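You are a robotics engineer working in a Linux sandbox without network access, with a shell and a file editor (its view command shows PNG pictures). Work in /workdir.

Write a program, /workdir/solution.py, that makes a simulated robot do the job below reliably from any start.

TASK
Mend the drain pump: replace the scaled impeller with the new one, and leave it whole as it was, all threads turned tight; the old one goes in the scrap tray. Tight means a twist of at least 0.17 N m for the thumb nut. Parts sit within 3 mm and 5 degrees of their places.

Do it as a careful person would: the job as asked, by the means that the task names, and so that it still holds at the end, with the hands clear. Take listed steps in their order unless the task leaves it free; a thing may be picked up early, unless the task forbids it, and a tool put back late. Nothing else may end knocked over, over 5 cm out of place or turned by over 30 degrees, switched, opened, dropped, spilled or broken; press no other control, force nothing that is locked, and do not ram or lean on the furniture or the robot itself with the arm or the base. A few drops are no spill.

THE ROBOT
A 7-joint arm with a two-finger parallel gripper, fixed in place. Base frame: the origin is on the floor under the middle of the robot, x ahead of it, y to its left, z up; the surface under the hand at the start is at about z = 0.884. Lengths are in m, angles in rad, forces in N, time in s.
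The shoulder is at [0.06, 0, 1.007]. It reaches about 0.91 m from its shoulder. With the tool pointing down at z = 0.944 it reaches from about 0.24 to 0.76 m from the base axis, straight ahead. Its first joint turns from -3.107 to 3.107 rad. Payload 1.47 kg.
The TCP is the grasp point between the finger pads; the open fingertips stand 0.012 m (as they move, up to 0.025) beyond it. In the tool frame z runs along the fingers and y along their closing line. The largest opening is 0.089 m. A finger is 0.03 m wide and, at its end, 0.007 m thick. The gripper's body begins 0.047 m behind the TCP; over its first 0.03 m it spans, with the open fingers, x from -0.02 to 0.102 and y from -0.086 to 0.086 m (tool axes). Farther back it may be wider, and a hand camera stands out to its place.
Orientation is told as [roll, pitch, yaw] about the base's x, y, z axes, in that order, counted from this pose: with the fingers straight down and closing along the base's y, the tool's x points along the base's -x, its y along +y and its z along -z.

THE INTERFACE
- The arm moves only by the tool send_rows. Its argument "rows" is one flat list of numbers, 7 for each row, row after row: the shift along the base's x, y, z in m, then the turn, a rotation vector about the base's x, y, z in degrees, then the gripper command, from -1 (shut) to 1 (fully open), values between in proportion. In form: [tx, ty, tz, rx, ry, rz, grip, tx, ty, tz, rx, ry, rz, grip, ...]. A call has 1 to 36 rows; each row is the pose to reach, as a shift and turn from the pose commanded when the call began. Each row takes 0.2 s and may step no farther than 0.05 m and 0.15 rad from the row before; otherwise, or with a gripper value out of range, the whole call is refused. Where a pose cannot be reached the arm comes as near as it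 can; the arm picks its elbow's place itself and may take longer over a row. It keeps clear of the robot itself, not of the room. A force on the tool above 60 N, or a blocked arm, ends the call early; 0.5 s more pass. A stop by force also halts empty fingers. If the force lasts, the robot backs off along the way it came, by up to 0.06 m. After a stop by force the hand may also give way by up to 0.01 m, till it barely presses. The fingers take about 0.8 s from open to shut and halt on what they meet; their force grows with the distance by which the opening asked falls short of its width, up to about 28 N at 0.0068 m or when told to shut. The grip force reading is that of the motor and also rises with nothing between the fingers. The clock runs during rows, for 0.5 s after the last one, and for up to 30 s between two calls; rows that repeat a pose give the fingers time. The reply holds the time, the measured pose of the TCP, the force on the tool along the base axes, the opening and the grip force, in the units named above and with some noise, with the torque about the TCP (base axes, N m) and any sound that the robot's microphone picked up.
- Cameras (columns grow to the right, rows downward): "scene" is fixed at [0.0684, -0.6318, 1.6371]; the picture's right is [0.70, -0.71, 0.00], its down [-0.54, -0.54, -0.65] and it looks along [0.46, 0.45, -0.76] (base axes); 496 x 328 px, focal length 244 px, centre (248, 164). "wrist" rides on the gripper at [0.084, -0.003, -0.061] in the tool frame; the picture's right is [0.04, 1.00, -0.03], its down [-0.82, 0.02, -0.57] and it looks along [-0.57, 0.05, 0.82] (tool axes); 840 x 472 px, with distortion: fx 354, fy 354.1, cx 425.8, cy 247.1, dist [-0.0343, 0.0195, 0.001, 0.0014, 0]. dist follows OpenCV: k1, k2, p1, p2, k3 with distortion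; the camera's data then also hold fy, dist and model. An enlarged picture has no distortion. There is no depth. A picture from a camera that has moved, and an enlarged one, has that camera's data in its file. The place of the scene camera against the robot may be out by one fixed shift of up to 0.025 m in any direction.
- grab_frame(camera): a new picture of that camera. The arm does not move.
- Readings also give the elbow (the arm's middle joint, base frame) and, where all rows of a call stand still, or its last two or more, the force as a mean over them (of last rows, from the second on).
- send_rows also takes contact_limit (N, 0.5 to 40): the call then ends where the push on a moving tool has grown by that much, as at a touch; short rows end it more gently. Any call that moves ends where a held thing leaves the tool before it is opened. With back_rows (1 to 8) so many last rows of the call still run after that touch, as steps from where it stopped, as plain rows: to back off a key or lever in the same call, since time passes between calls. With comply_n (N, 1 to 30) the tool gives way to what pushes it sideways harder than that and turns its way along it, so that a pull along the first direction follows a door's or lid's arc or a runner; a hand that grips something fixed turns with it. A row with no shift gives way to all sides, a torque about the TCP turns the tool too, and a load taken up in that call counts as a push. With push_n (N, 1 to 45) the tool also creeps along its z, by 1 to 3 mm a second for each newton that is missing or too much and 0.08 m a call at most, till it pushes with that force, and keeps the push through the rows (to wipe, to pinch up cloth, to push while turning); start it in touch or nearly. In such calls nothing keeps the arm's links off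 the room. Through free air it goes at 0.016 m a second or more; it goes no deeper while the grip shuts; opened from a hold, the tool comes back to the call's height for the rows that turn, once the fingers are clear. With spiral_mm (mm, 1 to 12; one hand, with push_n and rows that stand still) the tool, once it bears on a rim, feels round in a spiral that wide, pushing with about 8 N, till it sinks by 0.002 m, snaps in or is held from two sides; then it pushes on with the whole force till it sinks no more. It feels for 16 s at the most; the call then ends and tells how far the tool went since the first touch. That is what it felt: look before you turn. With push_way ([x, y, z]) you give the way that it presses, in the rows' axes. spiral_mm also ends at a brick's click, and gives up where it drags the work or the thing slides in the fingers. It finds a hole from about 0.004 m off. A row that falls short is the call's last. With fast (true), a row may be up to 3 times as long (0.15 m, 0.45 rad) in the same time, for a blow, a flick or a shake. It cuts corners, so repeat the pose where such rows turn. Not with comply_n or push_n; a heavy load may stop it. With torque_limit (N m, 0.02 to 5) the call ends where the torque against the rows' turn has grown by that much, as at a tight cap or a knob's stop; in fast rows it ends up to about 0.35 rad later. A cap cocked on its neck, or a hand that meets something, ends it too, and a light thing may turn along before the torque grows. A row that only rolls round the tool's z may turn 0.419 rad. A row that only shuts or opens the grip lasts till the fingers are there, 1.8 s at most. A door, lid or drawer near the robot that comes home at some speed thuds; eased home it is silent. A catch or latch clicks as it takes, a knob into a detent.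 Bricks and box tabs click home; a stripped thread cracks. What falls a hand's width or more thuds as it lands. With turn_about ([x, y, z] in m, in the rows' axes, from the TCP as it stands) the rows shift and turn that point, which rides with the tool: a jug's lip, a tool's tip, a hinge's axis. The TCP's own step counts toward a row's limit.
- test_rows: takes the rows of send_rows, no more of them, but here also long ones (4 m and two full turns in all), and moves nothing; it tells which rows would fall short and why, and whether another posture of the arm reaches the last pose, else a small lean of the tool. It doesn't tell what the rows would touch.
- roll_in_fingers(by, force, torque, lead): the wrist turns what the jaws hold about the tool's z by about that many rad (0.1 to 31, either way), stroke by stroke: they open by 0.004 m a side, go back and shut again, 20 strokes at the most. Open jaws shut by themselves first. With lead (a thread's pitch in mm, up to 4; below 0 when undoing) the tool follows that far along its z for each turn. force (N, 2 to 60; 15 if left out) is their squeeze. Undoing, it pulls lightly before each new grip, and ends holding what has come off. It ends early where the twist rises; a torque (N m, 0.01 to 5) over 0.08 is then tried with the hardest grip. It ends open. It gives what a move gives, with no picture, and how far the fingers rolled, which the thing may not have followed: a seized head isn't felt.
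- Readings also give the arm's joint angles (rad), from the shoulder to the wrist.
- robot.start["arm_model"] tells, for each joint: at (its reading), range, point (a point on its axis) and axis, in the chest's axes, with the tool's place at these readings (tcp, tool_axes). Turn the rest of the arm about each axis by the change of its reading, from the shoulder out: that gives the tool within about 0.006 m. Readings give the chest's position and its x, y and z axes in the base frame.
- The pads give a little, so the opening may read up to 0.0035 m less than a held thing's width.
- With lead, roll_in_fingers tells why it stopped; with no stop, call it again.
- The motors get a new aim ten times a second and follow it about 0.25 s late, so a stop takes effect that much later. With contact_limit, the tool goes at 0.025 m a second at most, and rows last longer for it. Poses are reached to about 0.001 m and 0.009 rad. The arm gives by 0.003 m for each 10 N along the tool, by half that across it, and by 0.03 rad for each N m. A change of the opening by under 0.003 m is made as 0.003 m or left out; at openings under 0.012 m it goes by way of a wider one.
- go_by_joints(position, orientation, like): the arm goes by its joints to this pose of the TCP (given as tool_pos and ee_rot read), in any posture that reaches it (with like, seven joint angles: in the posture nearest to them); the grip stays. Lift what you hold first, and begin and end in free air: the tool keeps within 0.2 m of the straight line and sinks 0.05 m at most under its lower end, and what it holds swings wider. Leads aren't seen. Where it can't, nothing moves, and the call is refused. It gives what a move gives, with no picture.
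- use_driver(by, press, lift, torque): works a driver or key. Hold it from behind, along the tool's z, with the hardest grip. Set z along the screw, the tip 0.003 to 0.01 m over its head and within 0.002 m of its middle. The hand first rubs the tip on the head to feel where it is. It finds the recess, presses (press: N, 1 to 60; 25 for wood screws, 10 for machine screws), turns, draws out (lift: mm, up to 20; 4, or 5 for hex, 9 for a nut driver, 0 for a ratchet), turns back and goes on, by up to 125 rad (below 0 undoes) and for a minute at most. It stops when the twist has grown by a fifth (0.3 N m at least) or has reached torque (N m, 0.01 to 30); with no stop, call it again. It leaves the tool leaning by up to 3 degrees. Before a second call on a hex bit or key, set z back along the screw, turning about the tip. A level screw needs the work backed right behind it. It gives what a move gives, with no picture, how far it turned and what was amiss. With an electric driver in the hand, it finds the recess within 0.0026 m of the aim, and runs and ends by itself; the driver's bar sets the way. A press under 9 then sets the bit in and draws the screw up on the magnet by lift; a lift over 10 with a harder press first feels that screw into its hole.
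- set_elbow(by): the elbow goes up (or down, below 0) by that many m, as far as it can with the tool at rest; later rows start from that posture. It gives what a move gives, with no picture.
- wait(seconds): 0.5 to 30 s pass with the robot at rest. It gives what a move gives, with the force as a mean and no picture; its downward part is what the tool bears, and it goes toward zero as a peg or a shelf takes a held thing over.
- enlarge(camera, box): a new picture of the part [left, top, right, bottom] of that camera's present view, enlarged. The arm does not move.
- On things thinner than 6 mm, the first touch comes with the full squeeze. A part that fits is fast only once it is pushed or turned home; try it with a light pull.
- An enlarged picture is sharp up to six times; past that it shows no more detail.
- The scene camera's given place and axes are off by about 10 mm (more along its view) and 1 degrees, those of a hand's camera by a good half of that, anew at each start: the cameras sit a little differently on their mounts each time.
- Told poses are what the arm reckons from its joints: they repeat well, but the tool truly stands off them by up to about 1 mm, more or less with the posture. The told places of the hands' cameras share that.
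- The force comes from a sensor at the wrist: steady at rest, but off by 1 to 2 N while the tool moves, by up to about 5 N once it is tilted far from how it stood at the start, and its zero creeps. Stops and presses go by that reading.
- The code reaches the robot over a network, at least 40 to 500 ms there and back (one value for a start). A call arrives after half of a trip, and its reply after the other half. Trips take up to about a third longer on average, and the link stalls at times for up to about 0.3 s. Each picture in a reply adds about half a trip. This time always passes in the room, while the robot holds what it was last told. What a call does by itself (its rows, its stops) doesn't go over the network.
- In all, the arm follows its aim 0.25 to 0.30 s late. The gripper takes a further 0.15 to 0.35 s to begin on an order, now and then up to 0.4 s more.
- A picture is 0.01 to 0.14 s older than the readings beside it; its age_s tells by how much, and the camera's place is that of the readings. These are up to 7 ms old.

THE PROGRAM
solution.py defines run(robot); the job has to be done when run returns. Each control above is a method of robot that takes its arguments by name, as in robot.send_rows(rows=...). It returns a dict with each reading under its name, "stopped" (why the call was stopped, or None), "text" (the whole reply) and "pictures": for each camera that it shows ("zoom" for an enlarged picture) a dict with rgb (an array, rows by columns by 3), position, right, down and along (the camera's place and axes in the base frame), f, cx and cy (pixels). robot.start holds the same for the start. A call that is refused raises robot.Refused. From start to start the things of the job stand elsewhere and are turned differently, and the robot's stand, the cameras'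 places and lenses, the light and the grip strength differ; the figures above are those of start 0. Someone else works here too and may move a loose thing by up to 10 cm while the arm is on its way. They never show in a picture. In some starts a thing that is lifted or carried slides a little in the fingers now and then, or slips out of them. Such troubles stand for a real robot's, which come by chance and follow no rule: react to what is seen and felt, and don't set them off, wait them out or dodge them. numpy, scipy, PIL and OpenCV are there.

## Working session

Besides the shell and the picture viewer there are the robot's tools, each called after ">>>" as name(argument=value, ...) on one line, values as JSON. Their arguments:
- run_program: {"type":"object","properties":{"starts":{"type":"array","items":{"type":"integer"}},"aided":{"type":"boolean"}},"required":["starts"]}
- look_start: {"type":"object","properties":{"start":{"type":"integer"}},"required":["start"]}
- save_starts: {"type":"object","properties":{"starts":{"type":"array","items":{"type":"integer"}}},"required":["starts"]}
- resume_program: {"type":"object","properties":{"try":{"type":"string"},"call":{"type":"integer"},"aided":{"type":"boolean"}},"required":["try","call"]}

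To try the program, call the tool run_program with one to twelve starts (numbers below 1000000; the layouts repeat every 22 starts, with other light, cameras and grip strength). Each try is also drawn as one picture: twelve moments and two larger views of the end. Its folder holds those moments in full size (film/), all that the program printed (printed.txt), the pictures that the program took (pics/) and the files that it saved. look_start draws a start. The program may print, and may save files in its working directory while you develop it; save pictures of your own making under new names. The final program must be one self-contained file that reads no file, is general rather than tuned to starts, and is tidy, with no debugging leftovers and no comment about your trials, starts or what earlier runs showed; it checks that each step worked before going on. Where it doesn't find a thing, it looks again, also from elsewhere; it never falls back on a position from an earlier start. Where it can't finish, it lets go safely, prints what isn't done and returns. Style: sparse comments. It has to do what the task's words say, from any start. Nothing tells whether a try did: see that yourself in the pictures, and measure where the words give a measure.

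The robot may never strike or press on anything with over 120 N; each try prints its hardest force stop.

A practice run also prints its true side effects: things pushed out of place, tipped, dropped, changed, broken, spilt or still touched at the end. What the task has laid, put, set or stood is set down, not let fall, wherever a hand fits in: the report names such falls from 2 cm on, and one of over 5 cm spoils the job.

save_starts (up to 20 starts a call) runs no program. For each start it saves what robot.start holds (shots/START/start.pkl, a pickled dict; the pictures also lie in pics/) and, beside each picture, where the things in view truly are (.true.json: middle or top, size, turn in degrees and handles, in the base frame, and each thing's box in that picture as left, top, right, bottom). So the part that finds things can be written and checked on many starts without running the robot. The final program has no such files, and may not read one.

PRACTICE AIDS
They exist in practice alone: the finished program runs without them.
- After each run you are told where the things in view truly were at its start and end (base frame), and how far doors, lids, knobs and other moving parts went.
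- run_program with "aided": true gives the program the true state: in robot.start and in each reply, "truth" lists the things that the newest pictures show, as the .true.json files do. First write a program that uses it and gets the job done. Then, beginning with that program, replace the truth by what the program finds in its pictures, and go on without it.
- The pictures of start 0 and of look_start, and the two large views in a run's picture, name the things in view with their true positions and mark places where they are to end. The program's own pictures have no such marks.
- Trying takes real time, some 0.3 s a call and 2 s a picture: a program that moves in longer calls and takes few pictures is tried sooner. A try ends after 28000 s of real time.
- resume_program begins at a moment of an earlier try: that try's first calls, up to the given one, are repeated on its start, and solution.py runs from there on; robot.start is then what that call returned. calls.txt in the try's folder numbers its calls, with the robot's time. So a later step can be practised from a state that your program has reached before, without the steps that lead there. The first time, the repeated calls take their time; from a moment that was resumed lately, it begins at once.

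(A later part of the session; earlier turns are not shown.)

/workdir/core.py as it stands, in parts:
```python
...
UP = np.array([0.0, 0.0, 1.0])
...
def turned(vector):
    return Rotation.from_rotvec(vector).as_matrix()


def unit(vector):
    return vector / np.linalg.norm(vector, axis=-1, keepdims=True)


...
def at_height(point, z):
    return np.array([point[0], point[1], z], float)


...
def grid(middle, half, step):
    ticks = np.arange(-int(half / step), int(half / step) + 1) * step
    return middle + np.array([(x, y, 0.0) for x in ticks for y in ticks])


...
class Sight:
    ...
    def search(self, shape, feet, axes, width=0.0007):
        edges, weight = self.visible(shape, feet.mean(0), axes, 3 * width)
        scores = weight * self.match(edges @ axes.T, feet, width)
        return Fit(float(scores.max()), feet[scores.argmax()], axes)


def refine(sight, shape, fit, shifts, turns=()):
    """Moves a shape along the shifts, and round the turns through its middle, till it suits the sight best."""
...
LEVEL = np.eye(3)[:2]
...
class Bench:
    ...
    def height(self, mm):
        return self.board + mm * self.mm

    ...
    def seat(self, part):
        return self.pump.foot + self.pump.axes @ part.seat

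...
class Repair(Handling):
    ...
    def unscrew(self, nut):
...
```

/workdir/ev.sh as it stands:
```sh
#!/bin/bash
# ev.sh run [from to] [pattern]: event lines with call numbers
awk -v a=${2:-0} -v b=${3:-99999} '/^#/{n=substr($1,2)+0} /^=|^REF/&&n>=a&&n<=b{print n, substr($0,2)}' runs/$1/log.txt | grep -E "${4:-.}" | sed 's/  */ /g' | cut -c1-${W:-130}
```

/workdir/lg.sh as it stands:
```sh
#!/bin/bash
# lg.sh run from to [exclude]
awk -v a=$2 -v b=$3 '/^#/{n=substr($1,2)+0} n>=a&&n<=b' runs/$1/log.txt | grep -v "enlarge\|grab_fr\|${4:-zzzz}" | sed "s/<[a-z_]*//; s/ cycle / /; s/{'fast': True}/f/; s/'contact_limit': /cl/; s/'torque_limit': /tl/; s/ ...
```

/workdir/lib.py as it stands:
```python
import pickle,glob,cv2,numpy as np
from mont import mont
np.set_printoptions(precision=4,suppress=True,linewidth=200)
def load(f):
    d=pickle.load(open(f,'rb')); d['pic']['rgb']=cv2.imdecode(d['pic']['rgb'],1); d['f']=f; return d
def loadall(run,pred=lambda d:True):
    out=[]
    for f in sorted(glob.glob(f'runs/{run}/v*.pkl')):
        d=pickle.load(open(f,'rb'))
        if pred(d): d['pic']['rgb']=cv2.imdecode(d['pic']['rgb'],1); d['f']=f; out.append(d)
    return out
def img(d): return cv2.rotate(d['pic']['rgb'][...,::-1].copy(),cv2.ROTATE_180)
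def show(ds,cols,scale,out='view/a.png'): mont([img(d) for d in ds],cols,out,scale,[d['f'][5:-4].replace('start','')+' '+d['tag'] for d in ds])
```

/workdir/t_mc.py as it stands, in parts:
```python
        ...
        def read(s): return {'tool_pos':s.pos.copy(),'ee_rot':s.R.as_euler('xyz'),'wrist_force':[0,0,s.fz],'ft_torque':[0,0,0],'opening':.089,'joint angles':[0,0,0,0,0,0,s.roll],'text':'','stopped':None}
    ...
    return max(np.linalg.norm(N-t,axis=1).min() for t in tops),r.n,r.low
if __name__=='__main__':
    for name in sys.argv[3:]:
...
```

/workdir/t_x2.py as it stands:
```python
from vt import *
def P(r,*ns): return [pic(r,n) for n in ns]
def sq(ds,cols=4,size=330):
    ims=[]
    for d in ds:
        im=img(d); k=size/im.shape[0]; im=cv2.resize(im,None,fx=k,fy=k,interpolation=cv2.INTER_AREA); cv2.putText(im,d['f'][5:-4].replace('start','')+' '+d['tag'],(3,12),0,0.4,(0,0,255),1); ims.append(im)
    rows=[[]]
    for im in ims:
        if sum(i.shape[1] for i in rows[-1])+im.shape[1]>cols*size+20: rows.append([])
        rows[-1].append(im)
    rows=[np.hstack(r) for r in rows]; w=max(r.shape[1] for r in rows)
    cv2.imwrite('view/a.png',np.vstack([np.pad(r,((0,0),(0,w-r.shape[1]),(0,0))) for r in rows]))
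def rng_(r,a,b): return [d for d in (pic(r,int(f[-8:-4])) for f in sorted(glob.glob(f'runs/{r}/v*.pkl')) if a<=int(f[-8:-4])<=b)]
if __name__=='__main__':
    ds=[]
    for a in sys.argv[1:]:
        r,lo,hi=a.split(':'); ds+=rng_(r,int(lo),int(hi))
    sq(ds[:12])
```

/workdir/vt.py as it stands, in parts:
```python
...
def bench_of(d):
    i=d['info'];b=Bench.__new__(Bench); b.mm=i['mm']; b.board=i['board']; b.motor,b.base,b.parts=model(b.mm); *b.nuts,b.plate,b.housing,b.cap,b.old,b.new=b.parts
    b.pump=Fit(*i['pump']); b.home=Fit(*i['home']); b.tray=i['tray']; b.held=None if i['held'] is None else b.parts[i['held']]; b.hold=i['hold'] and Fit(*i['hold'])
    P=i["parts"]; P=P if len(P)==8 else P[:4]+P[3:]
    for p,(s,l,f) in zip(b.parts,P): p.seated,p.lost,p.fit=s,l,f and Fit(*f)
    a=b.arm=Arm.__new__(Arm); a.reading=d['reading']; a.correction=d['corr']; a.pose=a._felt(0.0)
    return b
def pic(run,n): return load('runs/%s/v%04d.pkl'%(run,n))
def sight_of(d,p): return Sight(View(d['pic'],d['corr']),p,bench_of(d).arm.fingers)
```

>>> run_program(starts=[160,161,243,211,274,226,227,212,238,255,277,262], aided=true)

```text
start 160: the program ran to its end; ended at 1489 s after 842 calls; force stops 0; side effects: none; picture: runs/031_start160/film.png
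truly, at the start (base frame, m): new impeller middle [0.434, -0.381, 0.908], turned 173.0 degrees; pump housing middle [0.479, -0.452, 0.976], turned -154.0 degrees; clamp plate middle [0.49, -0.476, 0.99], turned -154.0 degrees; thumb nut middle [0.504, -0.504, 0.999], turned -154.0 degrees; thumb nut middle [0.508, -0.437, 0.999], turned 90.0 degrees; thumb nut middle [0.449, -0.466, 0.999], turned -36.0 degrees; pump scrap top [0.328, -0.614, 0.902], turned -56.0 degrees
truly, at the end (base frame, m): pump housing middle [0.477, -0.452, 0.976], turned -154.0 degrees; clamp plate middle [0.488, -0.476, 0.99], turned -154.0 degrees; thumb nut middle [0.501, -0.504, 0.999], turned 41.0 degrees; thumb nut middle [0.506, -0.437, 0.999], turned 3.0 degrees; thumb nut middle [0.446, -0.466, 0.999], turned -126.0 degrees; scaled impeller middle [0.33, -0.61, 0.912], turned 125.0 degrees; pump scrap top [0.329, -0.615, 0.902], turned -57.0 degrees; pump motor middle [0.485, -0.469, 0.947], turned -154.0 degrees; pump parts board middle [0.49, -0.465, 0.894], turned -146.0 degrees; scrap tray middle [0.329, -0.615, 0.911], turned -57.0 degrees
truly, parts that move: lantern switch turns from 0 (shut) to 60 (open) degrees: -0 at the start, -0 to -0 on the way, -0 at the end; lantern battery lid turns from 0 (shut) to 85 (open) degrees: -0 at the start, -0 to -0 on the way, -0 at the end; battery tester test button slides from 0 (shut) to 3 (open) mm: -0 at the start, -0 to -0 on the way, -0 at the end
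Trying again: the thumb nut is not where it was
The pump is mended.

start 161: the program ran to its end; ended at 1491 s after 835 calls; force stops 1, the hardest at 60 N; side effects: none; picture: runs/031_start161/film.png
truly, at the start (base frame, m): new impeller middle [0.635, -0.128, 0.89], turned 12.0 degrees; pump housing middle [0.567, -0.229, 0.955], turned -117.0 degrees; clamp plate middle [0.59, -0.24, 0.968], turned -117.0 degrees; thumb nut middle [0.616, -0.253, 0.976], turned -117.0 degrees; thumb nut middle [0.581, -0.2, 0.977], turned -33.0 degrees; thumb nut middle [0.552, -0.257, 0.976], turned -117.0 degrees; pump scrap top [0.616, -0.431, 0.885], turned -105.0 degrees; pump motor middle [0.583, -0.237, 0.927], turned -117.0 degrees; pump parts board middle [0.595, -0.218, 0.876], turned -103.0 degrees
truly, at the end (base frame, m): pump housing middle [0.566, -0.229, 0.955], turned -118.0 degrees; clamp plate middle [0.589, -0.241, 0.968], turned -117.0 degrees; thumb nut middle [0.615, -0.254, 0.976], turned -21.0 degrees; thumb nut middle [0.581, -0.201, 0.976], turned 34.0 degrees; thumb nut middle [0.552, -0.257, 0.976], turned -36.0 degrees; scaled impeller middle [0.616, -0.424, 0.894], turned 152.0 degrees; pump scrap top [0.617, -0.431, 0.885], turned -105.0 degrees; pump motor middle [0.583, -0.238, 0.927], turned -117.0 degrees; pump parts board middle [0.596, -0.218, 0.876], turned -103.0 degrees
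truly, parts that move: lantern switch turns from 0 (shut) to 60 (open) degrees: -0 at the start, -0 to -0 on the way, -0 at the end; lantern battery lid turns from 0 (shut) to 85 (open) degrees: -0 at the start, -0 to -0 on the way, -0 at the end
Trying again: the clamp plate clings to the housing
The pump is mended.

start 243: the program ran to its end; ended at 1601 s after 943 calls; force stops 0; side effects: none; picture: runs/031_start243/film.png
truly, at the start (base frame, m): new impeller middle [0.458, -0.529, 0.892], turned 20.0 degrees; pump housing middle [0.311, -0.551, 0.957], turned -160.0 degrees; clamp plate middle [0.32, -0.575, 0.97], turned -160.0 degrees; thumb nut middle [0.33, -0.602, 0.979], turned -20.0 degrees; thumb nut middle [0.341, -0.539, 0.979], turned -160.0 degrees; thumb nut middle [0.281, -0.561, 0.979], turned -160.0 degrees; pump scrap top [0.171, -0.707, 0.887], turned 39.0 degrees; pump motor middle [0.317, -0.568, 0.929], turned -160.0 degrees; rechargeable battery middle [0.573, -0.358, 0.885], turned -151.0 degrees; pump parts board middle [0.319, -0.589, 0.879], turned -149.0 degrees
truly, at the end (base frame, m): pump housing middle [0.309, -0.549, 0.957], turned -160.0 degrees; clamp plate middle [0.318, -0.574, 0.97], turned -160.0 degrees; thumb nut middle [0.327, -0.601, 0.979], turned -153.0 degrees; thumb nut middle [0.338, -0.539, 0.979], turned -6.0 degrees; thumb nut middle [0.279, -0.56, 0.979], turned 31.0 degrees; scaled impeller middle [0.172, -0.704, 0.896], turned 106.0 degrees; pump scrap top [0.171, -0.708, 0.887], turned 39.0 degrees; pump motor middle [0.315, -0.567, 0.929], turned -160.0 degrees; pump parts board middle [0.319, -0.59, 0.879], turned -149.0 degrees
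truly, parts that move: lantern battery lid turns from 0 (shut) to 85 (open) degrees: -0 at the start, -0 to -0 on the way, -0 at the end
Trying again: the clamp plate clings to the housing
Trying again: the thumb nut is not where it was
The pump is mended.

start 211: the program ran to its end; ended at 1999 s after 1141 calls; force stops 0; side effects: none; picture: runs/031_start211/film.png
truly, at the start (base frame, m): new impeller middle [0.451, -0.28, 0.894], turned 90.0 degrees; pump housing middle [0.439, -0.429, 0.961], turned -131.0 degrees; clamp plate middle [0.459, -0.446, 0.974], turned -131.0 degrees; thumb nut middle [0.482, -0.466, 0.983], turned 97.0 degrees; thumb nut middle [0.461, -0.404, 0.984], turned -5.0 degrees; thumb nut middle [0.418, -0.454, 0.983], turned -131.0 degrees; pump scrap top [0.342, -0.602, 0.888], turned -136.0 degrees; pump motor middle [0.454, -0.441, 0.932], turned -131.0 degrees; pump parts board middle [0.457, -0.417, 0.88], turned -135.0 degrees
truly, at the end (base frame, m): pump housing middle [0.44, -0.431, 0.96], turned -132.0 degrees; clamp plate middle [0.46, -0.448, 0.974], turned -131.0 degrees; thumb nut middle [0.483, -0.467, 0.983], turned -56.0 degrees; thumb nut middle [0.461, -0.405, 0.983], turned -15.0 degrees; thumb nut middle [0.418, -0.455, 0.983], turned 150.0 degrees; scaled impeller middle [0.345, -0.598, 0.898], turned 123.0 degrees; pump scrap top [0.344, -0.604, 0.888], turned -136.0 degrees; pump motor middle [0.454, -0.443, 0.932], turned -131.0 degrees; pump parts board middle [0.459, -0.419, 0.88], turned -135.0 degrees
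truly, parts that move: peg drawer slides from 0 (shut) to 400 (open) mm: 0 at the start, 0 to 0 on the way, 0 at the end; battery drawer slides from 0 (shut) to 400 (open) mm: 0 at the start, 0 to 0 on the way, 0 at the end; lantern switch turns from 0 (shut) to 60 (open) degrees: -0 at the start, -0 to -0 on the way, -0 at the end; lantern battery lid turns from 0 (shut) to 85 (open) degrees: -0 at the start, -0 to -0 on the way, -0 at the end
The pump is mended.

start 274: the program ran to its end; ended at 1709 s after 966 calls; force stops 0; side effects: none; picture: runs/031_start274/film.png
truly, at the start (base frame, m): new impeller middle [0.719, 0.155, 0.901], turned -43.0 degrees; pump housing middle [0.597, 0.051, 0.967], turned -81.0 degrees; clamp plate middle [0.622, 0.055, 0.98], turned -81.0 degrees; thumb nut middle [0.652, 0.06, 0.989], turned -103.0 degrees; thumb nut middle [0.591, 0.083, 0.99], turned 29.0 degrees; thumb nut middle [0.601, 0.019, 0.99], turned 24.0 degrees; pump scrap top [0.706, -0.108, 0.895], turned -81.0 degrees; pump motor middle [0.615, 0.054, 0.939], turned -81.0 degrees; pump parts board middle [0.634, 0.07, 0.887], turned -84.0 degrees
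truly, at the end (base frame, m): pump housing middle [0.596, 0.051, 0.967], turned -82.0 degrees; clamp plate middle [0.622, 0.055, 0.98], turned -82.0 degrees; thumb nut middle [0.651, 0.059, 0.989], turned 157.0 degrees; thumb nut middle [0.591, 0.083, 0.989], turned -9.0 degrees; thumb nut middle [0.601, 0.019, 0.989], turned -16.0 degrees; scaled impeller middle [0.704, -0.104, 0.905], turned 178.0 degrees; pump scrap top [0.709, -0.108, 0.895], turned -81.0 degrees; pump motor middle [0.614, 0.054, 0.939], turned -81.0 degrees; pump parts board middle [0.635, 0.07, 0.887], turned -84.0 degrees
truly, parts that move: lantern switch turns from 0 (shut) to 60 (open) degrees: -0 at the start, -0 to -0 on the way, -0 at the end; lantern battery lid turns from 0 (shut) to 85 (open) degrees: -0 at the start, -0 to -0 on the way, -0 at the end
Trying again: the clamp plate clings to the housing
The pump is mended.

start 226: the program ran to its end; ended at 1616 s after 885 calls; force stops 0; side effects: none; picture: runs/031_start226/film.png
truly, at the start (base frame, m): new impeller middle [0.434, -0.381, 0.908], turned 173.0 degrees; pump housing middle [0.479, -0.452, 0.976], turned -154.0 degrees; clamp plate middle [0.49, -0.476, 0.99], turned -154.0 degrees; thumb nut middle [0.504, -0.504, 0.999], turned -154.0 degrees; thumb nut middle [0.508, -0.437, 0.999], turned 90.0 degrees; thumb nut middle [0.449, -0.466, 0.999], turned -36.0 degrees; pump scrap top [0.328, -0.614, 0.902], turned -56.0 degrees; pump motor middle [0.487, -0.469, 0.947], turned -154.0 degrees
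truly, at the end (base frame, m): pump housing middle [0.478, -0.45, 0.976], turned -153.0 degrees; clamp plate middle [0.49, -0.474, 0.99], turned -154.0 degrees; thumb nut middle [0.503, -0.502, 0.999], turned 111.0 degrees; thumb nut middle [0.508, -0.435, 0.998], turned -45.0 degrees; thumb nut middle [0.448, -0.464, 0.998], turned -173.0 degrees; scaled impeller middle [0.333, -0.61, 0.912], turned 122.0 degrees; pump scrap top [0.331, -0.615, 0.902], turned -57.0 degrees; pump motor middle [0.486, -0.467, 0.947], turned -155.0 degrees; pump parts board middle [0.492, -0.466, 0.894], turned -147.0 degrees; scrap tray middle [0.331, -0.615, 0.911], turned -57.0 degrees
truly, parts that move: lantern battery lid turns from 0 (shut) to 85 (open) degrees: -0 at the start, -0 to -0 on the way, -0 at the end; lantern switch turns from 0 (shut) to 60 (open) degrees: -0 at the start, -0 to -0 on the way, -0 at the end
The pump is mended.

start 227: the program ran to its end; ended at 1592 s after 880 calls; force stops 0; side effects: none; picture: runs/031_start227/film.png
truly, at the start (base frame, m): new impeller middle [0.635, -0.128, 0.89], turned 12.0 degrees; pump housing middle [0.567, -0.229, 0.955], turned -117.0 degrees; clamp plate middle [0.59, -0.24, 0.968], turned -117.0 degrees; thumb nut middle [0.616, -0.253, 0.976], turned -117.0 degrees; thumb nut middle [0.581, -0.2, 0.977], turned -33.0 degrees; thumb nut middle [0.552, -0.257, 0.976], turned -117.0 degrees; pump scrap top [0.616, -0.431, 0.885], turned -105.0 degrees; pump motor middle [0.583, -0.237, 0.927], turned -117.0 degrees; pump parts board middle [0.595, -0.218, 0.876], turned -103.0 degrees
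truly, at the end (base frame, m): pump housing middle [0.567, -0.229, 0.955], turned -118.0 degrees; clamp plate middle [0.59, -0.24, 0.968], turned -115.0 degrees; shaft cap middle [0.583, -0.237, 0.956], turned -113.0 degrees; thumb nut middle [0.616, -0.254, 0.976], turned -119.0 degrees; thumb nut middle [0.581, -0.201, 0.976], turned 170.0 degrees; thumb nut middle [0.552, -0.257, 0.976], turned -37.0 degrees; scaled impeller middle [0.613, -0.421, 0.894], turned 148.0 degrees; pump scrap top [0.617, -0.431, 0.885], turned -105.0 degrees; pump motor middle [0.583, -0.237, 0.927], turned -117.0 degrees; pump parts board middle [0.596, -0.218, 0.876], turned -103.0 degrees
truly, parts that move: lantern switch turns from 0 (shut) to 60 (open) degrees: -0 at the start, -0 to -0 on the way, -0 at the end; lantern battery lid turns from 0 (shut) to 85 (open) degrees: -0 at the start, -0 to -0 on the way, -0 at the end; battery drawer slides from 0 (shut) to 400 (open) mm: 68.4 at the start, 68.4 to 68.4 on the way, 68.4 at the end
The pump is mended.

start 212: the program ran to its end; ended at 4548 s after 2344 calls; force stops 0; side effects: none; picture: runs/031_start212/film.png
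truly, at the start (base frame, m): new impeller middle [0.538, -0.291, 0.901], turned 75.0 degrees; pump housing middle [0.496, -0.4, 0.965], turned -118.0 degrees; clamp plate middle [0.518, -0.412, 0.978], turned -118.0 degrees; thumb nut middle [0.543, -0.425, 0.986], turned 70.0 degrees; thumb nut middle [0.51, -0.373, 0.986], turned 167.0 degrees; thumb nut middle [0.481, -0.428, 0.987], turned -52.0 degrees; pump scrap top [0.444, -0.603, 0.896], turned 52.0 degrees; rechargeable battery middle [0.713, -0.049, 0.894], turned 171.0 degrees
truly, at the end (base frame, m): pump housing middle [0.495, -0.402, 0.965], turned -119.0 degrees; clamp plate middle [0.517, -0.414, 0.978], turned -119.0 degrees; thumb nut middle [0.543, -0.427, 0.986], turned -156.0 degrees; thumb nut middle [0.51, -0.374, 0.986], turned -100.0 degrees; thumb nut middle [0.48, -0.429, 0.986], turned 13.0 degrees; scaled impeller middle [0.445, -0.598, 0.905], turned 132.0 degrees; pump scrap top [0.447, -0.605, 0.896], turned 52.0 degrees; pump motor middle [0.511, -0.41, 0.938], turned -119.0 degrees; pump parts board middle [0.537, -0.421, 0.888], turned -133.0 degrees
truly, parts that move: lantern battery lid turns from 0 (shut) to 85 (open) degrees: -0 at the start, -0 to -0 on the way, -0 at the end; lantern switch turns from 0 (shut) to 60 (open) degrees: -0 at the start, -0 to -0 on the way, -0 at the end
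Trying again: the hand was stopped on its way (stopped in row 4: the held thing left the tool; the commanded pose is now the measured one)
Trying again: the hand was stopped on its way (stopped in row 4: the held thing left the tool; the commanded pose is now the measured one)
Trying again: the fingers have missed the thumb nut
Trying again: the thumb nut has not taken the thread
Trying again: the thumb nut has not taken the thread
Trying again: the thumb nut has left the fingers
Trying again: the pump was not where it had been
Trying again: the thumb nut has not taken the thread
Trying again: the hand was stopped on its way (stopped in row 5: the held thing left the tool; the commanded pose is now the measured one)
Trying again: the pump was not where it had been
Trying again: the thumb nut has not taken the thread
Trying again: the thumb nut binds on its thread
Trying again: the hand was stopped on its way (stopped in row 11: the held thing left the tool; the commanded pose is now the measured one)
Trying again: the thumb nut binds on its thread
The pump is mended.

start 238: the program ran to its end; ended at 1479 s after 876 calls; force stops 0; side effects: none; picture: runs/031_start238/film.png
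truly, at the start (base frame, m): new impeller middle [0.587, -0.306, 0.893], turned 126.0 degrees; pump housing middle [0.473, -0.369, 0.959], turned -127.0 degrees; clamp plate middle [0.494, -0.385, 0.972], turned -127.0 degrees; thumb nut middle [0.492, -0.343, 0.982], turned 171.0 degrees; pump scrap top [0.416, -0.595, 0.888], turned 48.0 degrees
truly, at the end (base frame, m): pump housing middle [0.474, -0.369, 0.959], turned -126.0 degrees; clamp plate middle [0.495, -0.384, 0.972], turned -127.0 degrees; thumb nut middle [0.518, -0.401, 0.981], turned -19.0 degrees; thumb nut middle [0.492, -0.342, 0.981], turned 104.0 degrees; thumb nut middle [0.454, -0.394, 0.981], turned -140.0 degrees; scaled impeller middle [0.418, -0.59, 0.897], turned 129.0 degrees; pump scrap top [0.418, -0.596, 0.888], turned 48.0 degrees; pump motor middle [0.488, -0.379, 0.931], turned -127.0 degrees; pump parts board middle [0.492, -0.397, 0.879], turned -127.0 degrees
truly, parts that move: peg drawer slides from 0 (shut) to 400 (open) mm: 0 at the start, 0 to 0 on the way, 0 at the end; lantern switch turns from 0 (shut) to 60 (open) degrees: -0 at the start, -0 to -0 on the way, -0 at the end; lantern battery lid turns from 0 (shut) to 85 (open) degrees: -0 at the start, -0 to -0 on the way, -0 at the end; battery drawer slides from 0 (shut) to 400 (open) mm: 0 at the start, 0 to 0 on the way, 0 at the end
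Trying again: the fingers have missed the clamp plate
The pump is mended.

start 255: the program ran to its end; ended at 1650 s after 970 calls; force stops 0; side effects: none; picture: runs/031_start255/film.png
truly, at the start (base frame, m): new impeller middle [0.451, -0.28, 0.894], turned 90.0 degrees; pump housing middle [0.439, -0.429, 0.961], turned -131.0 degrees; clamp plate middle [0.459, -0.446, 0.974], turned -131.0 degrees; thumb nut middle [0.482, -0.466, 0.983], turned 97.0 degrees; thumb nut middle [0.461, -0.404, 0.984], turned -5.0 degrees; thumb nut middle [0.418, -0.454, 0.983], turned -131.0 degrees; pump scrap top [0.342, -0.602, 0.888], turned -136.0 degrees; pump motor middle [0.453, -0.441, 0.932], turned -131.0 degrees; pump parts board middle [0.457, -0.417, 0.88], turned -135.0 degrees; scrap tray middle [0.342, -0.602, 0.896], turned -136.0 degrees
truly, at the end (base frame, m): pump housing middle [0.441, -0.428, 0.961], turned -132.0 degrees; clamp plate middle [0.461, -0.446, 0.974], turned -131.0 degrees; thumb nut middle [0.484, -0.466, 0.983], turned 90.0 degrees; thumb nut middle [0.463, -0.404, 0.983], turned 4.0 degrees; thumb nut middle [0.419, -0.453, 0.983], turned -156.0 degrees; scaled impeller middle [0.343, -0.597, 0.898], turned 123.0 degrees; pump scrap top [0.343, -0.602, 0.888], turned -136.0 degrees; pump motor middle [0.455, -0.441, 0.932], turned -131.0 degrees; pump parts board middle [0.458, -0.417, 0.88], turned -135.0 degrees
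truly, parts that move: lantern switch turns from 0 (shut) to 60 (open) degrees: -0 at the start, -0 to -0 on the way, -0 at the end; lantern battery lid turns from 0 (shut) to 85 (open) degrees: -0 at the start, -0 to -0 on the way, -0 at the end
Trying again: the thumb nut has left the fingers
Trying again: the clamp plate clings to the housing
Trying again: the hand was stopped on its way (stopped in row 4: the held thing left the tool; the commanded pose is now the measured one)
The pump is mended.

start 277: the program ran to its end; ended at 1785 s after 987 calls; force stops 0; side effects: none; picture: runs/031_start277/film.png
truly, at the start (base frame, m): new impeller middle [0.451, -0.28, 0.894], turned 90.0 degrees; pump housing middle [0.439, -0.429, 0.961], turned -131.0 degrees; clamp plate middle [0.459, -0.446, 0.974], turned -131.0 degrees; thumb nut middle [0.482, -0.466, 0.983], turned 97.0 degrees; thumb nut middle [0.461, -0.404, 0.984], turned -5.0 degrees; thumb nut middle [0.418, -0.454, 0.983], turned -131.0 degrees; pump scrap top [0.342, -0.602, 0.888], turned -136.0 degrees
truly, at the end (base frame, m): pump housing middle [0.44, -0.431, 0.961], turned -130.0 degrees; clamp plate middle [0.46, -0.448, 0.974], turned -131.0 degrees; thumb nut middle [0.483, -0.468, 0.983], turned 96.0 degrees; thumb nut middle [0.461, -0.406, 0.983], turned 62.0 degrees; thumb nut middle [0.419, -0.455, 0.983], turned 171.0 degrees; scaled impeller middle [0.343, -0.597, 0.898], turned 123.0 degrees; pump scrap top [0.343, -0.603, 0.888], turned -136.0 degrees; pump motor middle [0.454, -0.443, 0.932], turned -131.0 degrees; pump parts board middle [0.457, -0.418, 0.88], turned -135.0 degrees
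truly, parts that move: lantern switch turns from 0 (shut) to 60 (open) degrees: -0 at the start, -0 to -0 on the way, -0 at the end; lantern battery lid turns from 0 (shut) to 85 (open) degrees: -0 at the start, -0 to -0 on the way, -0 at the end
The pump is mended.

start 262: the program ran to its end; ended at 2029 s after 1145 calls; force stops 0; side effects: none; picture: runs/031_start262/film.png
truly, at the start (base frame, m): new impeller middle [0.586, -0.347, 0.899], turned 98.0 degrees; pump housing middle [0.499, -0.438, 0.968], turned -134.0 degrees; clamp plate middle [0.518, -0.457, 0.982], turned -134.0 degrees; thumb nut middle [0.54, -0.479, 0.991], turned 28.0 degrees; thumb nut middle [0.522, -0.414, 0.992], turned 138.0 degrees; thumb nut middle [0.475, -0.462, 0.991], turned 39.0 degrees; pump scrap top [0.339, -0.592, 0.894], turned 27.0 degrees; scrap tray middle [0.339, -0.592, 0.902], turned 27.0 degrees; face flannel middle [0.086, -0.67, 0.884], its own corners [[0.13, -0.534, 0.884], [-0.046, -0.622, 0.884], [0.042, -0.8, 0.884], [0.218, -0.711, 0.884]], 100% lying open
truly, at the end (base frame, m): pump housing middle [0.495, -0.437, 0.968], turned -133.0 degrees; clamp plate middle [0.516, -0.455, 0.982], turned -134.0 degrees; thumb nut middle [0.537, -0.477, 0.991], turned -157.0 degrees; thumb nut middle [0.518, -0.413, 0.991], turned 101.0 degrees; thumb nut middle [0.472, -0.462, 0.991], turned -83.0 degrees; scaled impeller middle [0.342, -0.588, 0.903], turned 123.0 degrees; pump scrap top [0.34, -0.593, 0.894], turned 27.0 degrees; pump motor middle [0.509, -0.451, 0.939], turned -134.0 degrees; pump parts board middle [0.496, -0.455, 0.885], turned -150.0 degrees; scrap tray middle [0.34, -0.593, 0.902], turned 27.0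 degrees
truly, parts that move: lantern switch turns from 0 (shut) to 60 (open) degrees: -0 at the start, -0 to -0 on the way, -0 at the end; lantern battery lid turns from 0 (shut) to 85 (open) degrees: -0 at the start, -0 to -0 on the way, -0 at the end
Trying again: the thumb nut is not where it was
The pump is mended.
```

```bash
cd /workdir; n=$(grep -n "60 N\|above 60\|exceed" runs/031_start161/log.txt | head -1 | cut -d: -f1); grep "stopped" runs/031_start161/log.txt | grep -v "contact_limit\|torque_limit" | cut -c1-260; ./lg.sh 031_start161 0 900 | grep -A22 "snap_home" | grep -i "snap\|press\|lower" | head -24 | cut -c1-110; echo; W=70 ./ev.sh 031_start212 0 3000 "TROUBLE|INSERTED th|WOUND|STEP (scr|tig|put)"
```

```text
#350 t694 press<snap_home   p 584.0 -236.8 962.9 r 0.003 0.000 1.64 M 0.2 0.4 2.9 Tz 0.01 o 0.0 g0 q -1.2 0.73 stopped in row 5: the held thing left the tool; the commanded pose is now the measured one
#351 t695 press<snap_home   p 583.4 -236.7 963.9 r 0.003 -0.002 1.64 M -0.3 0.6 0.2 Tz 0.00 o 4.0 g0 q -1.2 0.73 stopped in row 3: the held thing left the tool; the commanded pose is now the measured one
#379 t742 press<release   p 582.9 -236.9 978.7 r 0.007 -0.004 1.64 F 0.3 0.1 -0.1 Tz 0.01 o 25.6 g28 q -0.1 1.04 stops so far: 1, the hardest at 60 N stopped in row 1: the force on the tool passed its limit at 60 N (the readings are from after the stop); the c
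#336 t672 snap_home p 583.5 -236.6 973.2 y1.63 M 0.0 0.3 0.0 Tz 0.00 o 3.6 g0
#337 t674 lower {cl2.0} p 582.9 -236.7 964.7 y1.64 F -1.5 0.7 0.8 Tz 0.00 o 1.4 g2 STOP7
#338 t676 lower p 583.7 -237.2 964.4 y1.64 M -0.1 0.6 2.3 Tz 0.00 o 0.0 g22
#339 t678 press p 583.9 -237.5 964.2 y1.64 M -0.7 1.2 7.3 Tz 0.00 o 0.0 g22
#340 t679 press p 583.9 -237.5 964.2 y1.64 M -0.4 0.8 10.0 Tz 0.01 o 0.0 g22
#341 t681 press p 584.0 -237.5 964.0 y1.64 M -1.6 1.8 14.8 Tz 0.00 o 0.0 g22
#342 t682 press p 584.0 -237.5 964.0 y1.64 M -2.1 2.2 16.4 Tz 0.00 o 0.0 g22
#343 t683 press p 584.3 -237.4 963.4 y1.64 M -3.7 3.8 22.4 Tz 0.00 o 0.0 g22
#344 t685 press p 584.4 -237.3 962.5 y1.64 M -5.7 5.5 27.4 Tz 0.00 o 0.0 g22 heard: snap
#345 t686 press p 584.6 -237.4 962.5 y1.64 M -6.2 5.9 29.0 Tz 0.01 o 0.0 g22
#346 t688 press p 584.7 -237.3 962.5 y1.64 M -6.7 6.4 30.6 Tz 0.01 o 0.0 g22
#347 t689 press p 584.8 -237.3 962.5 y1.64 M -4.4 4.7 24.3 Tz 0.01 o 0.0 g22
#348 t691 press p 584.7 -237.2 962.6 y1.64 M -2.2 2.7 16.5 Tz 0.01 o 0.0 g22
#349 t693 press p 584.3 -237.0 962.8 y1.64 M 0.1 0.6 8.6 Tz 0.01 o 0.0 g22
#350 t694 press p 584.0 -236.8 962.9 y1.64 M 0.2 0.4 2.9 Tz 0.01 o 0.0 g0 stopped in row 5: the held thing lef
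#351 t695 press p 583.4 -236.7 963.9 y1.64 M -0.3 0.6 0.2 Tz 0.00 o 4.0 g0 stopped in row 3: the held thing le
#352 t697 snap_home p 583.2 -237.1 988.6 y1.64 M -0.3 0.5 0.2 Tz 0.01 o 40.0 g0
=SNAP ' snap' top 963.8
#362 t714 lower {cl3.0} p 594.0 -25.5 933.1 y2.05 F -0.2 0.4 0.2 Tz 0.01 o 36.4 g0

150 TROUBLE the hand was stopped on its way (stopped in row 4: the hel
286 STEP scrap scaled impeller
387 TROUBLE the hand was stopped on its way (stopped in row 4: the hel
462 STEP screw_on thumb nut
482 INSERTED thumb nut [0.4 0.1 2.4]
514 TROUBLE the fingers have missed the thumb nut
544 WOUND 38.2
544 STEP screw_on thumb nut
606 INSERTED thumb nut [ 0.9 -1. 3.7]
620 TROUBLE the thumb nut has not taken the thread
649 INSERTED thumb nut [0.7 0.1 4.8]
662 TROUBLE the thumb nut has not taken the thread
682 TROUBLE the thumb nut has left the fingers
767 TROUBLE the pump was not where it had been
818 INSERTED thumb nut [ 1.1 -0.3 4.3]
832 TROUBLE the thumb nut has not taken the thread
854 TROUBLE the hand was stopped on its way (stopped in row 5: the hel
924 TROUBLE the pump was not where it had been
965 INSERTED thumb nut [ 0.7 -0.8 3.9]
979 TROUBLE the thumb nut has not taken the thread
1009 INSERTED thumb nut [ 0.9 -0.1 3.9]
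1058 WOUND 28.6
1058 STEP screw_on thumb nut
1081 INSERTED thumb nut [-0.5 -0.3 2.2]
1203 TROUBLE the thumb nut binds on its thread
1227 INSERTED thumb nut [ 0.1 -0.3 1.9]
1414 TROUBLE the hand was stopped on its way (stopped in row 11: the h
1441 INSERTED thumb nut [-0.4 0.2 3.1]
1550 TROUBLE the thumb nut binds on its thread
1570 INSERTED thumb nut [-0.1 -0.5 1.6]
1619 WOUND 27.5
1619 STEP tighten 
2317 STEP put_back 
```

```bash
cd /workdir && W=125 ./lg.sh 031_start161 366 383; echo; W=100 ./ev.sh 031_start212 395 665 "HOLD|PUMP|INSERT|STEP|RELEASE|TROUBLE" | cut -c1-70
```

```text
=HOLD pump hous 0.54 [0.1 0.1 52.2] y-59.7 t179.7
#367 t724 get_to f p 583.4 -237.2 1029.1 y1.64 M -0.0 0.6 -2.5 Tz 0.01 o 25.6 g28
#368 t726 get_to {cl8} p 583.7 -237.6 1009.9 y1.64 M -0.2 0.4 -2.3 Tz 0.01 o 25.6 g28
=HOLD pump hous 0.55 [0.1 -0.3 51.8] y-59.6 t179.7
=PUMP True 0.65 [0.6 -0.8 0.0] y-0.1 t0.0
#370 t728 line_up p 582.6 -237.3 1000.0 y1.64 M -0.1 0.6 -2.3 Tz 0.01 o 25.6 g27
#371 t729 line_up p 584.2 -237.9 1000.0 y1.64 M -0.1 0.5 -2.2 Tz 0.00 o 25.6 g29
#372 t731 line_up p 583.7 -236.7 999.5 y1.64 M -0.1 0.5 -2.3 Tz 0.00 o 25.6 g28
#373 t732 line_up p 583.5 -238.1 999.7 y1.64 M -0.2 0.5 -2.2 Tz 0.00 o 25.6 g28
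=LINED [ 0.2 -0.5 -0.2]
#374 t736 lower {cl4.0} p 583.7 -237.6 978.4 y1.64 F -0.3 0.7 -1.3 Tz 0.00 o 25.6 g28 STOP13
#375 t737 lower p 583.8 -237.7 978.4 y1.64 M -0.1 0.6 -0.5 Tz 0.00 o 25.6 g28
#376 t738 press p 584.0 -237.8 978.3 y1.64 M -1.0 0.9 4.1 Tz 0.02 o 25.6 g27
#377 t740 insert p 584.1 -237.8 978.3 y1.64 M -0.9 0.9 4.1 Tz 0.00 o 25.6 g28
=INSERTED pump hous [ 1.2 -0.3 0.3]
=RELEASE pump hous from seat [ 1.2 -0.3 0.3] push 6.3
#378 t741 press p 584.2 -237.8 978.3 y1.64 M -0.2 0.6 0.8 Tz 0.01 o 25.6 g28
#379 t742 press p 582.9 -236.9 978.7 y1.64 F 0.3 0.1 -0.1 Tz 0.01 o 25.6 g28 stops so far: 1, the hardest at 60 N STOP1
#380 t743 press p 582.2 -237.0 979.6 y1.64 M 0.0 0.6 -2.2 Tz 0.00 o 25.6 g27 stops so far: 1, the hardest at 60 N
#381 t745 grip p 582.3 -237.0 979.8 y1.64 M -0.2 0.5 -0.9 Tz 0.00 o 35.6 g0 stops so far: 1, the hardest at 60 N
#382 t746 release p 582.3 -237.0 1014.9 y1.64 F -0.1 0.6 0.0 Tz 0.01 o 35.6 g0 stops so far: 1, the hardest at 60 N
=PUMP True 0.42 [-0.1 -0.7 0.0] y-0.9 t0.0
=STEP refit clamp plate

404 HOLD pump hous 0.61 [-58.1 -0.1 16.0] y-95.7 t110.8
408 RELEASE pump hous from seat [-168.9 217.5 -53.4] push 2.8
422 HOLD pump hous 0.60 [0.2 -0.0 44.0] y58.4 t179.9
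425 HOLD pump hous 0.66 [-0.0 0.3 43.9] y58.2 t179.7
425 PUMP True 0.70 [2.4 3.2 0.0] y-4.6 t0.0
430 INSERTED pump hous [ 0.6 -0.7 -0.8]
430 RELEASE pump hous from seat [ 0.6 -0.7 -0.8] push 6.9
435 PUMP True 0.48 [3.5 3.0 0.0] y-4.0 t0.0
435 STEP refit clamp plate
448 HOLD clamp pla 0.61 [0.2 -0.3 7.3] y59.5 t179.8
450 HOLD clamp pla 0.59 [0.0 -0.2 7.3] y59.6 t179.6
450 PUMP True 0.55 [2.2 3.2 0.0] y-4.6 t0.0
457 INSERTED clamp pla [ 0.2 0.7 -0.8]
457 RELEASE clamp pla from seat [ 0.2 0.7 -0.8] push 7.6
462 PUMP True 0.58 [2.7 3.6 0.0] y-4.9 t0.0
462 STEP screw_on thumb nut
474 HOLD thumb nut 0.61 [-0.4 -0.2 20.4] y135.9 t179.7
477 HOLD thumb nut 0.61 [-0.6 -0.2 20.0] y135.9 t179.7
477 PUMP True 0.67 [3.1 3.6 0.0] y-5.1 t0.0
482 INSERTED thumb nut [0.4 0.1 2.4]
486 PUMP True 0.53 [3.2 3.4 0.0] y-4.9 t0.0
512 PUMP True 0.31 [4.9 4.2 0.0] y-6.0 t0.0
514 TROUBLE the fingers have missed the thumb nut
531 PUMP True 0.41 [5.3 3.8 0.0] y-7.5 t0.0
537 PUMP True 0.33 [5.1 3.8 0.0] y-5.4 t0.0
543 PUMP True 0.31 [5.0 3.9 0.0] y-5.2 t0.0
544 STEP screw_on thumb nut
557 HOLD thumb nut 0.86 [-24.1 0.4 8.4] y-15.2 t123.9
561 RELEASE thumb nut from seat [-117.9 82.7 -94.7] push 2.9
575 HOLD thumb nut 0.62 [1.5 -0.2 17.5] y-91.0 t179.5
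578 HOLD thumb nut 0.62 [1.7 -0.0 17.7] y-91.0 t179.4
578 PUMP True 0.31 [4.3 4.6 0.0] y-5.5 t0.0
586 HOLD thumb nut 0.61 [1.9 0.0 17.3] y-91.0 t179.5
586 PUMP True 0.30 [4.2 4.6 0.0] y-5.3 t0.0
592 HOLD thumb nut 0.61 [2.1 0.1 17.3] y-91.0 t179.3
592 PUMP True 0.30 [4.3 4.8 0.0] y-5.2 t0.0
600 HOLD thumb nut 0.59 [2.3 -0.3 17.6] y-91.0 t179.5
600 PUMP True 0.29 [4.0 4.8 0.0] y-5.0 t0.0
606 INSERTED thumb nut [ 0.9 -1. 3.7]
610 PUMP True 0.28 [5.4 4.4 0.0] y-6.3 t0.0
620 HOLD thumb nut 0.54 [0.8 -0.2 17.6] y-153.6 t175.4
620 PUMP True 0.33 [6.1 4.3 0.0] y-6.5 t0.0
620 TROUBLE the thumb nut has not taken the thread
624 RELEASE thumb nut from seat [-119.6 81.6 -90.4] push 2.8
640 HOLD thumb nut 0.60 [-0.4 -0.2 20.3] y133.0 t179.5
643 HOLD thumb nut 0.58 [-0.5 0.3 20.4] y133.0 t179.6
643 PUMP True 0.30 [5.2 4.8 0.0] y-5.4 t0.0
649 INSERTED thumb nut [0.7 0.1 4.8]
653 PUMP True 0.31 [5.6 4.6 0.0] y-6.4 t0.0
662 HOLD thumb nut 0.55 [0.6 -0.1 16.9] y-153.5 t175.9
662 PUMP True 0.33 [6.7 4.7 0.0] y-6.7 t0.0
662 TROUBLE the thumb nut has not taken the thread
```

```bash
cd /workdir && grep -l "stops so far" runs/*/log.txt | tr '\n' ' '; echo; W=105 ./lg.sh 031_start212 482 544 | grep "spin {\|draw_off\|start_nut\|TROUBLE\|CROSS" | sed "s/{'fast': True, tl0.13}//"; echo; for a in "30 100" "100 190" "190 250"; do ./lg.sh 031_start212 $a | grep -c "spin {"; done; ./ev.sh 031_start212 0 260 "WRENCH|STEP rem"; python t_x2.py 031_start212:486:486 031_start212:512:512 031_start212:543:543 031_start212:578:578
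```

```text
runs/007_start0/log.txt runs/007_start20/log.txt runs/007_start6/log.txt runs/007_start9/log.txt runs/009_start10/log.txt runs/016_start55/log.txt runs/031_start161/log.txt 
#483 t1049 start_nut  p 544.9 -424.0 996.3 y-0.18 F 0.1 -0.1 0.8 Tz 0.00 o 22.3 g28
#489 t1064 spin  p 545.2 -424.0 995.5 y-0.18 F 0.0 -0.1 0.7 Tz -0.01 o 24.1 g28
#492 t1074 spin  p 545.1 -424.1 995.0 y-0.18 F -0.6 0.7 0.9 Tz -0.01 o 23.2 g28
#493 t1076 draw_off p 545.1 -424.8 998.3 y-0.18 M 0.2 -0.2 -4.2 Tz -0.02 o 23.2 g28
#494 t1078 draw_off p 545.4 -425.0 997.9 y-0.18 M 2.5 -2.2 0.8 Tz -0.01 o 23.2 g28
#497 t1088 spin  p 545.2 -423.6 997.2 y-0.18 F -0.3 1.2 1.0 Tz -0.02 o 22.3 g27
#500 t1099 spin  p 544.1 -424.0 995.7 y-0.18 F -1.8 1.3 1.0 Tz 0.01 o 24.1 g28
#503 t1109 spin  p 545.1 -424.3 995.6 y-0.18 F 0.4 -0.8 0.6 Tz 0.00 o 23.2 g28
#506 t1119 spin  p 545.0 -424.3 995.1 y-0.17 F 0.5 -0.1 0.9 Tz 0.06 o 23.2 g28
#509 t1127 spin  p 544.4 -424.8 996.4 y-1.90 F 0.1 -0.2 0.4 Tz -0.05 o 23.5 g28 STO
=TROUBLE the fingers have missed the thumb nut
=CROSS thumb nut 0.41 [544.3 -423.9 972.5] y0.0 t0.0 at [33 0 90] true d[1 -1 0] t0
#534 t1193 spin  p 545.7 -424.8 995.6 y-1.77 F -0.6 0.7 0.7 Tz -0.08 o 22.3 g28 STO
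#540 t1203 spin  p 546.3 -423.7 996.0 y-1.92 F 0.4 0.1 0.9 Tz -0.04 o 23.2 g28 STOP

9
6
5
28 STEP remove thumb nut
43 WRENCH 0 1 0 2 2 2
102 STEP remove thumb nut
118 WRENCH 1 1 1 2 2 2
178 STEP remove thumb nut
193 WRENCH 2 1 -2 -1 -1 -3
227 STEP remove clamp plate
247 STEP remove pump housing
```

View /workdir/view/a.png

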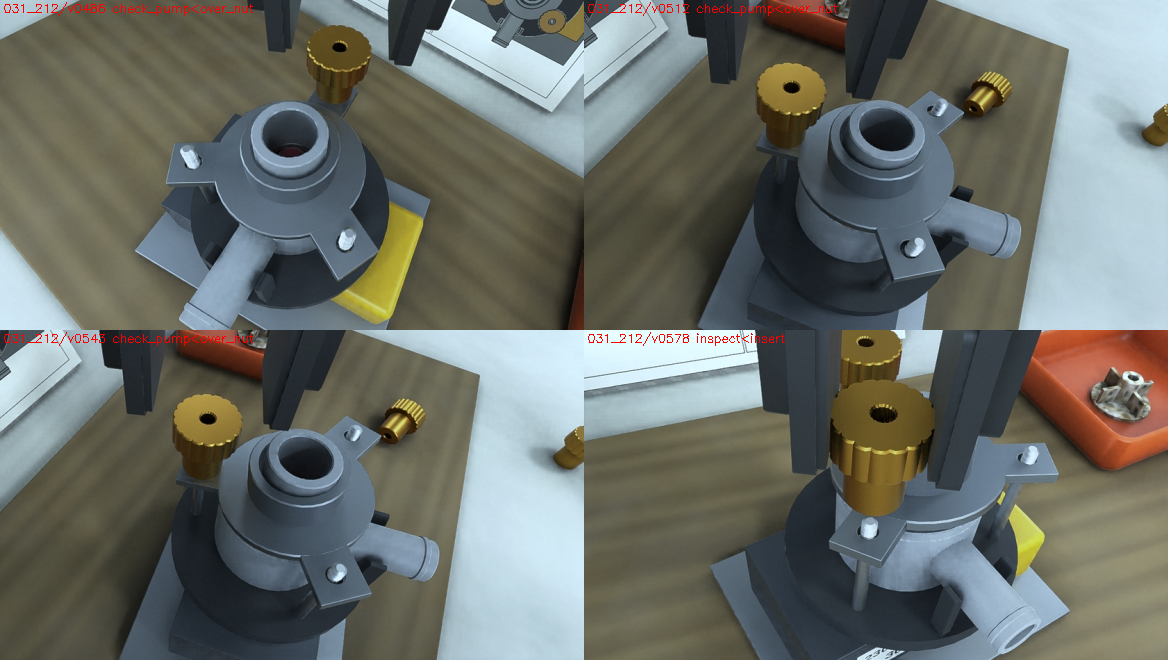

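```bash
cd /workdir && W=95 ./lg.sh 031_start212 44 95 | grep "spin {\|draw_off" | sed "s/{'fast': True, tl0.13}//; s/ t[0-9]* / /; s/ y-*[0-9.]* / /; s/ g2.*//" | tail -19; python - <<'E'
import glob,re,collections
C=collections.Counter(); out=[]
for r in sorted(glob.glob('runs/02[1-5]*')+glob.glob('runs/031*')):
    try: L=open(r+'/log.txt').read()
    except: continue
    n=[len(re.findall(r"spin<unscrew.*torque_limit",s)) for s in L.split('=STEP ') if s.startswith('remove thumb')]
    w=len(re.findall(r"=WRENCH \d -1",L))
    if len(n)==3: out.append((int(r.split('start')[1])%22,''.join(map(str,n)),w))
print(' '.join('%d:%s/%d'%o for o in sorted(out)))
E
```

```text
#63 draw_off p 543.3 -423.8 997.9 M -1.9 1.6 -2.0 Tz 0.01 o 22.0
#64 draw_off p 544.6 -425.0 1000.7 M -0.0 0.7 -7.5 Tz 0.02 o 22.0
#65 draw_off p 545.3 -425.4 1000.2 M 3.7 -1.2 0.9 Tz 0.00 o 22.0
#68 spin  p 544.6 -423.5 998.5 F -0.1 4.4 2.2 Tz -0.01 o 22.0
#69 draw_off p 544.1 -425.2 998.5 M 2.4 1.3 -2.0 Tz 0.01 o 22.0
#70 draw_off p 544.6 -425.3 1002.0 M 0.2 0.1 -6.6 Tz 0.02 o 22.0
#71 draw_off p 545.1 -425.6 1001.2 M 3.0 -2.5 1.3 Tz 0.03 o 22.0
#75 spin  p 543.3 -424.9 998.2 F -2.3 2.7 2.5 Tz -0.01 o 24.1
#76 draw_off p 543.1 -424.9 998.2 M -1.4 2.5 -1.4 Tz 0.00 o 24.1
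#77 draw_off p 544.3 -425.6 1000.5 M -0.3 0.5 -7.4 Tz 0.02 o 24.1
#78 draw_off p 544.4 -425.9 1000.1 M 1.9 -2.8 -0.1 Tz 0.02 o 24.1
#81 spin  p 544.4 -425.3 997.7 F 0.9 -0.5 2.6 Tz 0.00 o 22.3 
#82 draw_off p 544.3 -425.2 997.8 M 2.7 -1.8 -1.3 Tz 0.01 o 22.3
#83 draw_off p 544.4 -425.3 997.7 M 0.9 -0.3 1.8 Tz 0.02 o 22.3
#86 spin  p 544.2 -425.2 996.7 F 1.9 1.4 1.8 Tz 0.01 o 23.5 g
#87 draw_off p 544.2 -425.2 996.7 M 0.4 0.7 -4.2 Tz 0.00 o 23.5
#88 draw_off p 544.2 -425.2 996.7 M -0.1 0.6 -0.1 Tz -0.01 o 23.5
#91 spin  p 543.8 -425.4 996.2 F 0.5 0.0 0.4 Tz 0.01 o 23.5 g
#92 draw_off p 543.9 -425.4 998.6 M 0.3 -0.2 -0.5 Tz 0.00 o 23.5
0:866/0 1:899/0 1:899/18 2:999/0 4:776/0 5:775/0 6:877/0 6:877/12 6:877/16 7:767/21 7:767/21 7:867/0 8:789/0 9:667/27 10:655/33 10:655/33 11:788/29 12:1088/16 13:767/27 13:767/28 13:767/32 13:767/34 14:665/0 14:665/32 14:965/37 15:867/30 15:967/0 16:878/0 16:878/15 17:665/0 17:665/35 17:668/0 18:865/17 18:865/18 19:766/0 19:766/0 19:766/36 20:767/0 20:767/34 20:767/37 21:878/0 21:878/0
```

```bash
cd /workdir && cat > t_tilt.py <<'E'
from vt import *
import re
from multiprocessing import Pool
cv2.setNumThreads(1)
def one(r):
    L=open(r+'/log.txt').read(); out=[]
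    if '=STEP tighten' not in L: return out
    seg=L[L.index('=STEP screw_on'):]; k=seg.index('=STEP tighten')
    ns=[int(x) for x in re.findall(r'#(\d+) enlarge check_pump<over_nut',seg[:k])][:7]+[int(x) for x in re.findall(r'#(\d+) enlarge check_pump<over_nut',seg[k:])][:2]
    for n in ns:
        d=load('%s/v%04d.pkl'%(r,n)); b=bench_of(d); s=sight_of(d,at_height(b.pump.foot,b.height(80)))
        fit=b.pump._replace(foot=b.seat(b.plate)); res=[]
        for nut in b.nuts[:1]:
            way=unit(at_height(b.seat(nut)-b.pump.foot,0)); pivot=fit.foot+way*0.026
            for a in (0,.02,.04,.06):
                R=turned(a*np.cross(UP,way)); f=s.search(b.plate.shape,grid(pivot+R@(fit.foot-pivot),.002,.0005),R@fit.axes); res.append(refine(s,b.plate.shape,f,LEVEL,UP).score)
        out.append((r[9+5:],n,round(float(b.pump.score),2),np.round(res,2)))
    return out
if __name__=='__main__':
    R=sum(Pool(2).map(one,sorted(glob.glob('runs/025*')+glob.glob('runs/031*'))),[]); pickle.dump(R,open('tilt.pkl','wb'))
    print(len(R),np.bincount([x[3].argmax() for x in R]))
    for x in R:
        if x[0]=='212' or x[3].argmax()>0: print(*x)
E
OMP_NUM_THREADS=1 timeout 570 python t_tilt.py | head -40
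```

```text
125 [71 47  2  5]
141 484 0.58 [0.55 0.56 0.53 0.49]
141 528 0.58 [0.43 0.44 0.42 0.4 ]
141 608 0.53 [0.34 0.38 0.34 0.3 ]
142 532 0.46 [0.39 0.41 0.34 0.31]
143 599 0.47 [0.35 0.39 0.36 0.33]
144 482 0.53 [0.54 0.55 0.52 0.48]
144 535 0.46 [0.42 0.45 0.46 0.44]
144 564 0.42 [0.41 0.43 0.4  0.35]
144 649 0.53 [0.33 0.38 0.36 0.31]
145 518 0.54 [0.33 0.34 0.33 0.32]
145 555 0.45 [0.38 0.42 0.41 0.36]
146 421 0.56 [0.53 0.54 0.51 0.48]
146 464 0.55 [0.4  0.41 0.39 0.35]
146 537 0.5 [0.35 0.39 0.34 0.31]
147 489 0.54 [0.42 0.43 0.42 0.39]
147 574 0.48 [0.37 0.42 0.39 0.34]
148 575 0.52 [0.39 0.43 0.38 0.33]
149 489 0.5 [0.41 0.43 0.42 0.38]
149 528 0.59 [0.27 0.28 0.27 0.26]
149 562 0.44 [0.35 0.39 0.36 0.31]
150 421 0.61 [0.48 0.5  0.47 0.45]
150 466 0.52 [0.45 0.46 0.44 0.39]
150 515 0.63 [0.28 0.29 0.28 0.27]
150 554 0.53 [0.31 0.33 0.31 0.3 ]
151 597 0.44 [0.37 0.39 0.33 0.3 ]
152 559 0.49 [0.41 0.43 0.37 0.32]
160 603 0.42 [0.38 0.4  0.35 0.28]
161 408 0.48 [0.51 0.53 0.51 0.48]
161 448 0.54 [0.41 0.42 0.4  0.37]
161 494 0.53 [0.26 0.27 0.25 0.23]
161 531 0.49 [0.32 0.37 0.35 0.31]
211 551 0.55 [0.37 0.42 0.39 0.35]
212 486 0.67 [0.59 0.56 0.51 0.47]
212 512 0.53 [0.32 0.34 0.39 0.43]
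212 531 0.31 [0.27 0.3  0.31 0.31]
212 537 0.41 [0.33 0.35 0.38 0.42]
212 543 0.33 [0.29 0.31 0.37 0.38]
212 610 0.29 [0.31 0.33 0.37 0.41]
212 653 0.3 [0.31 0.34 0.38 0.42]
```

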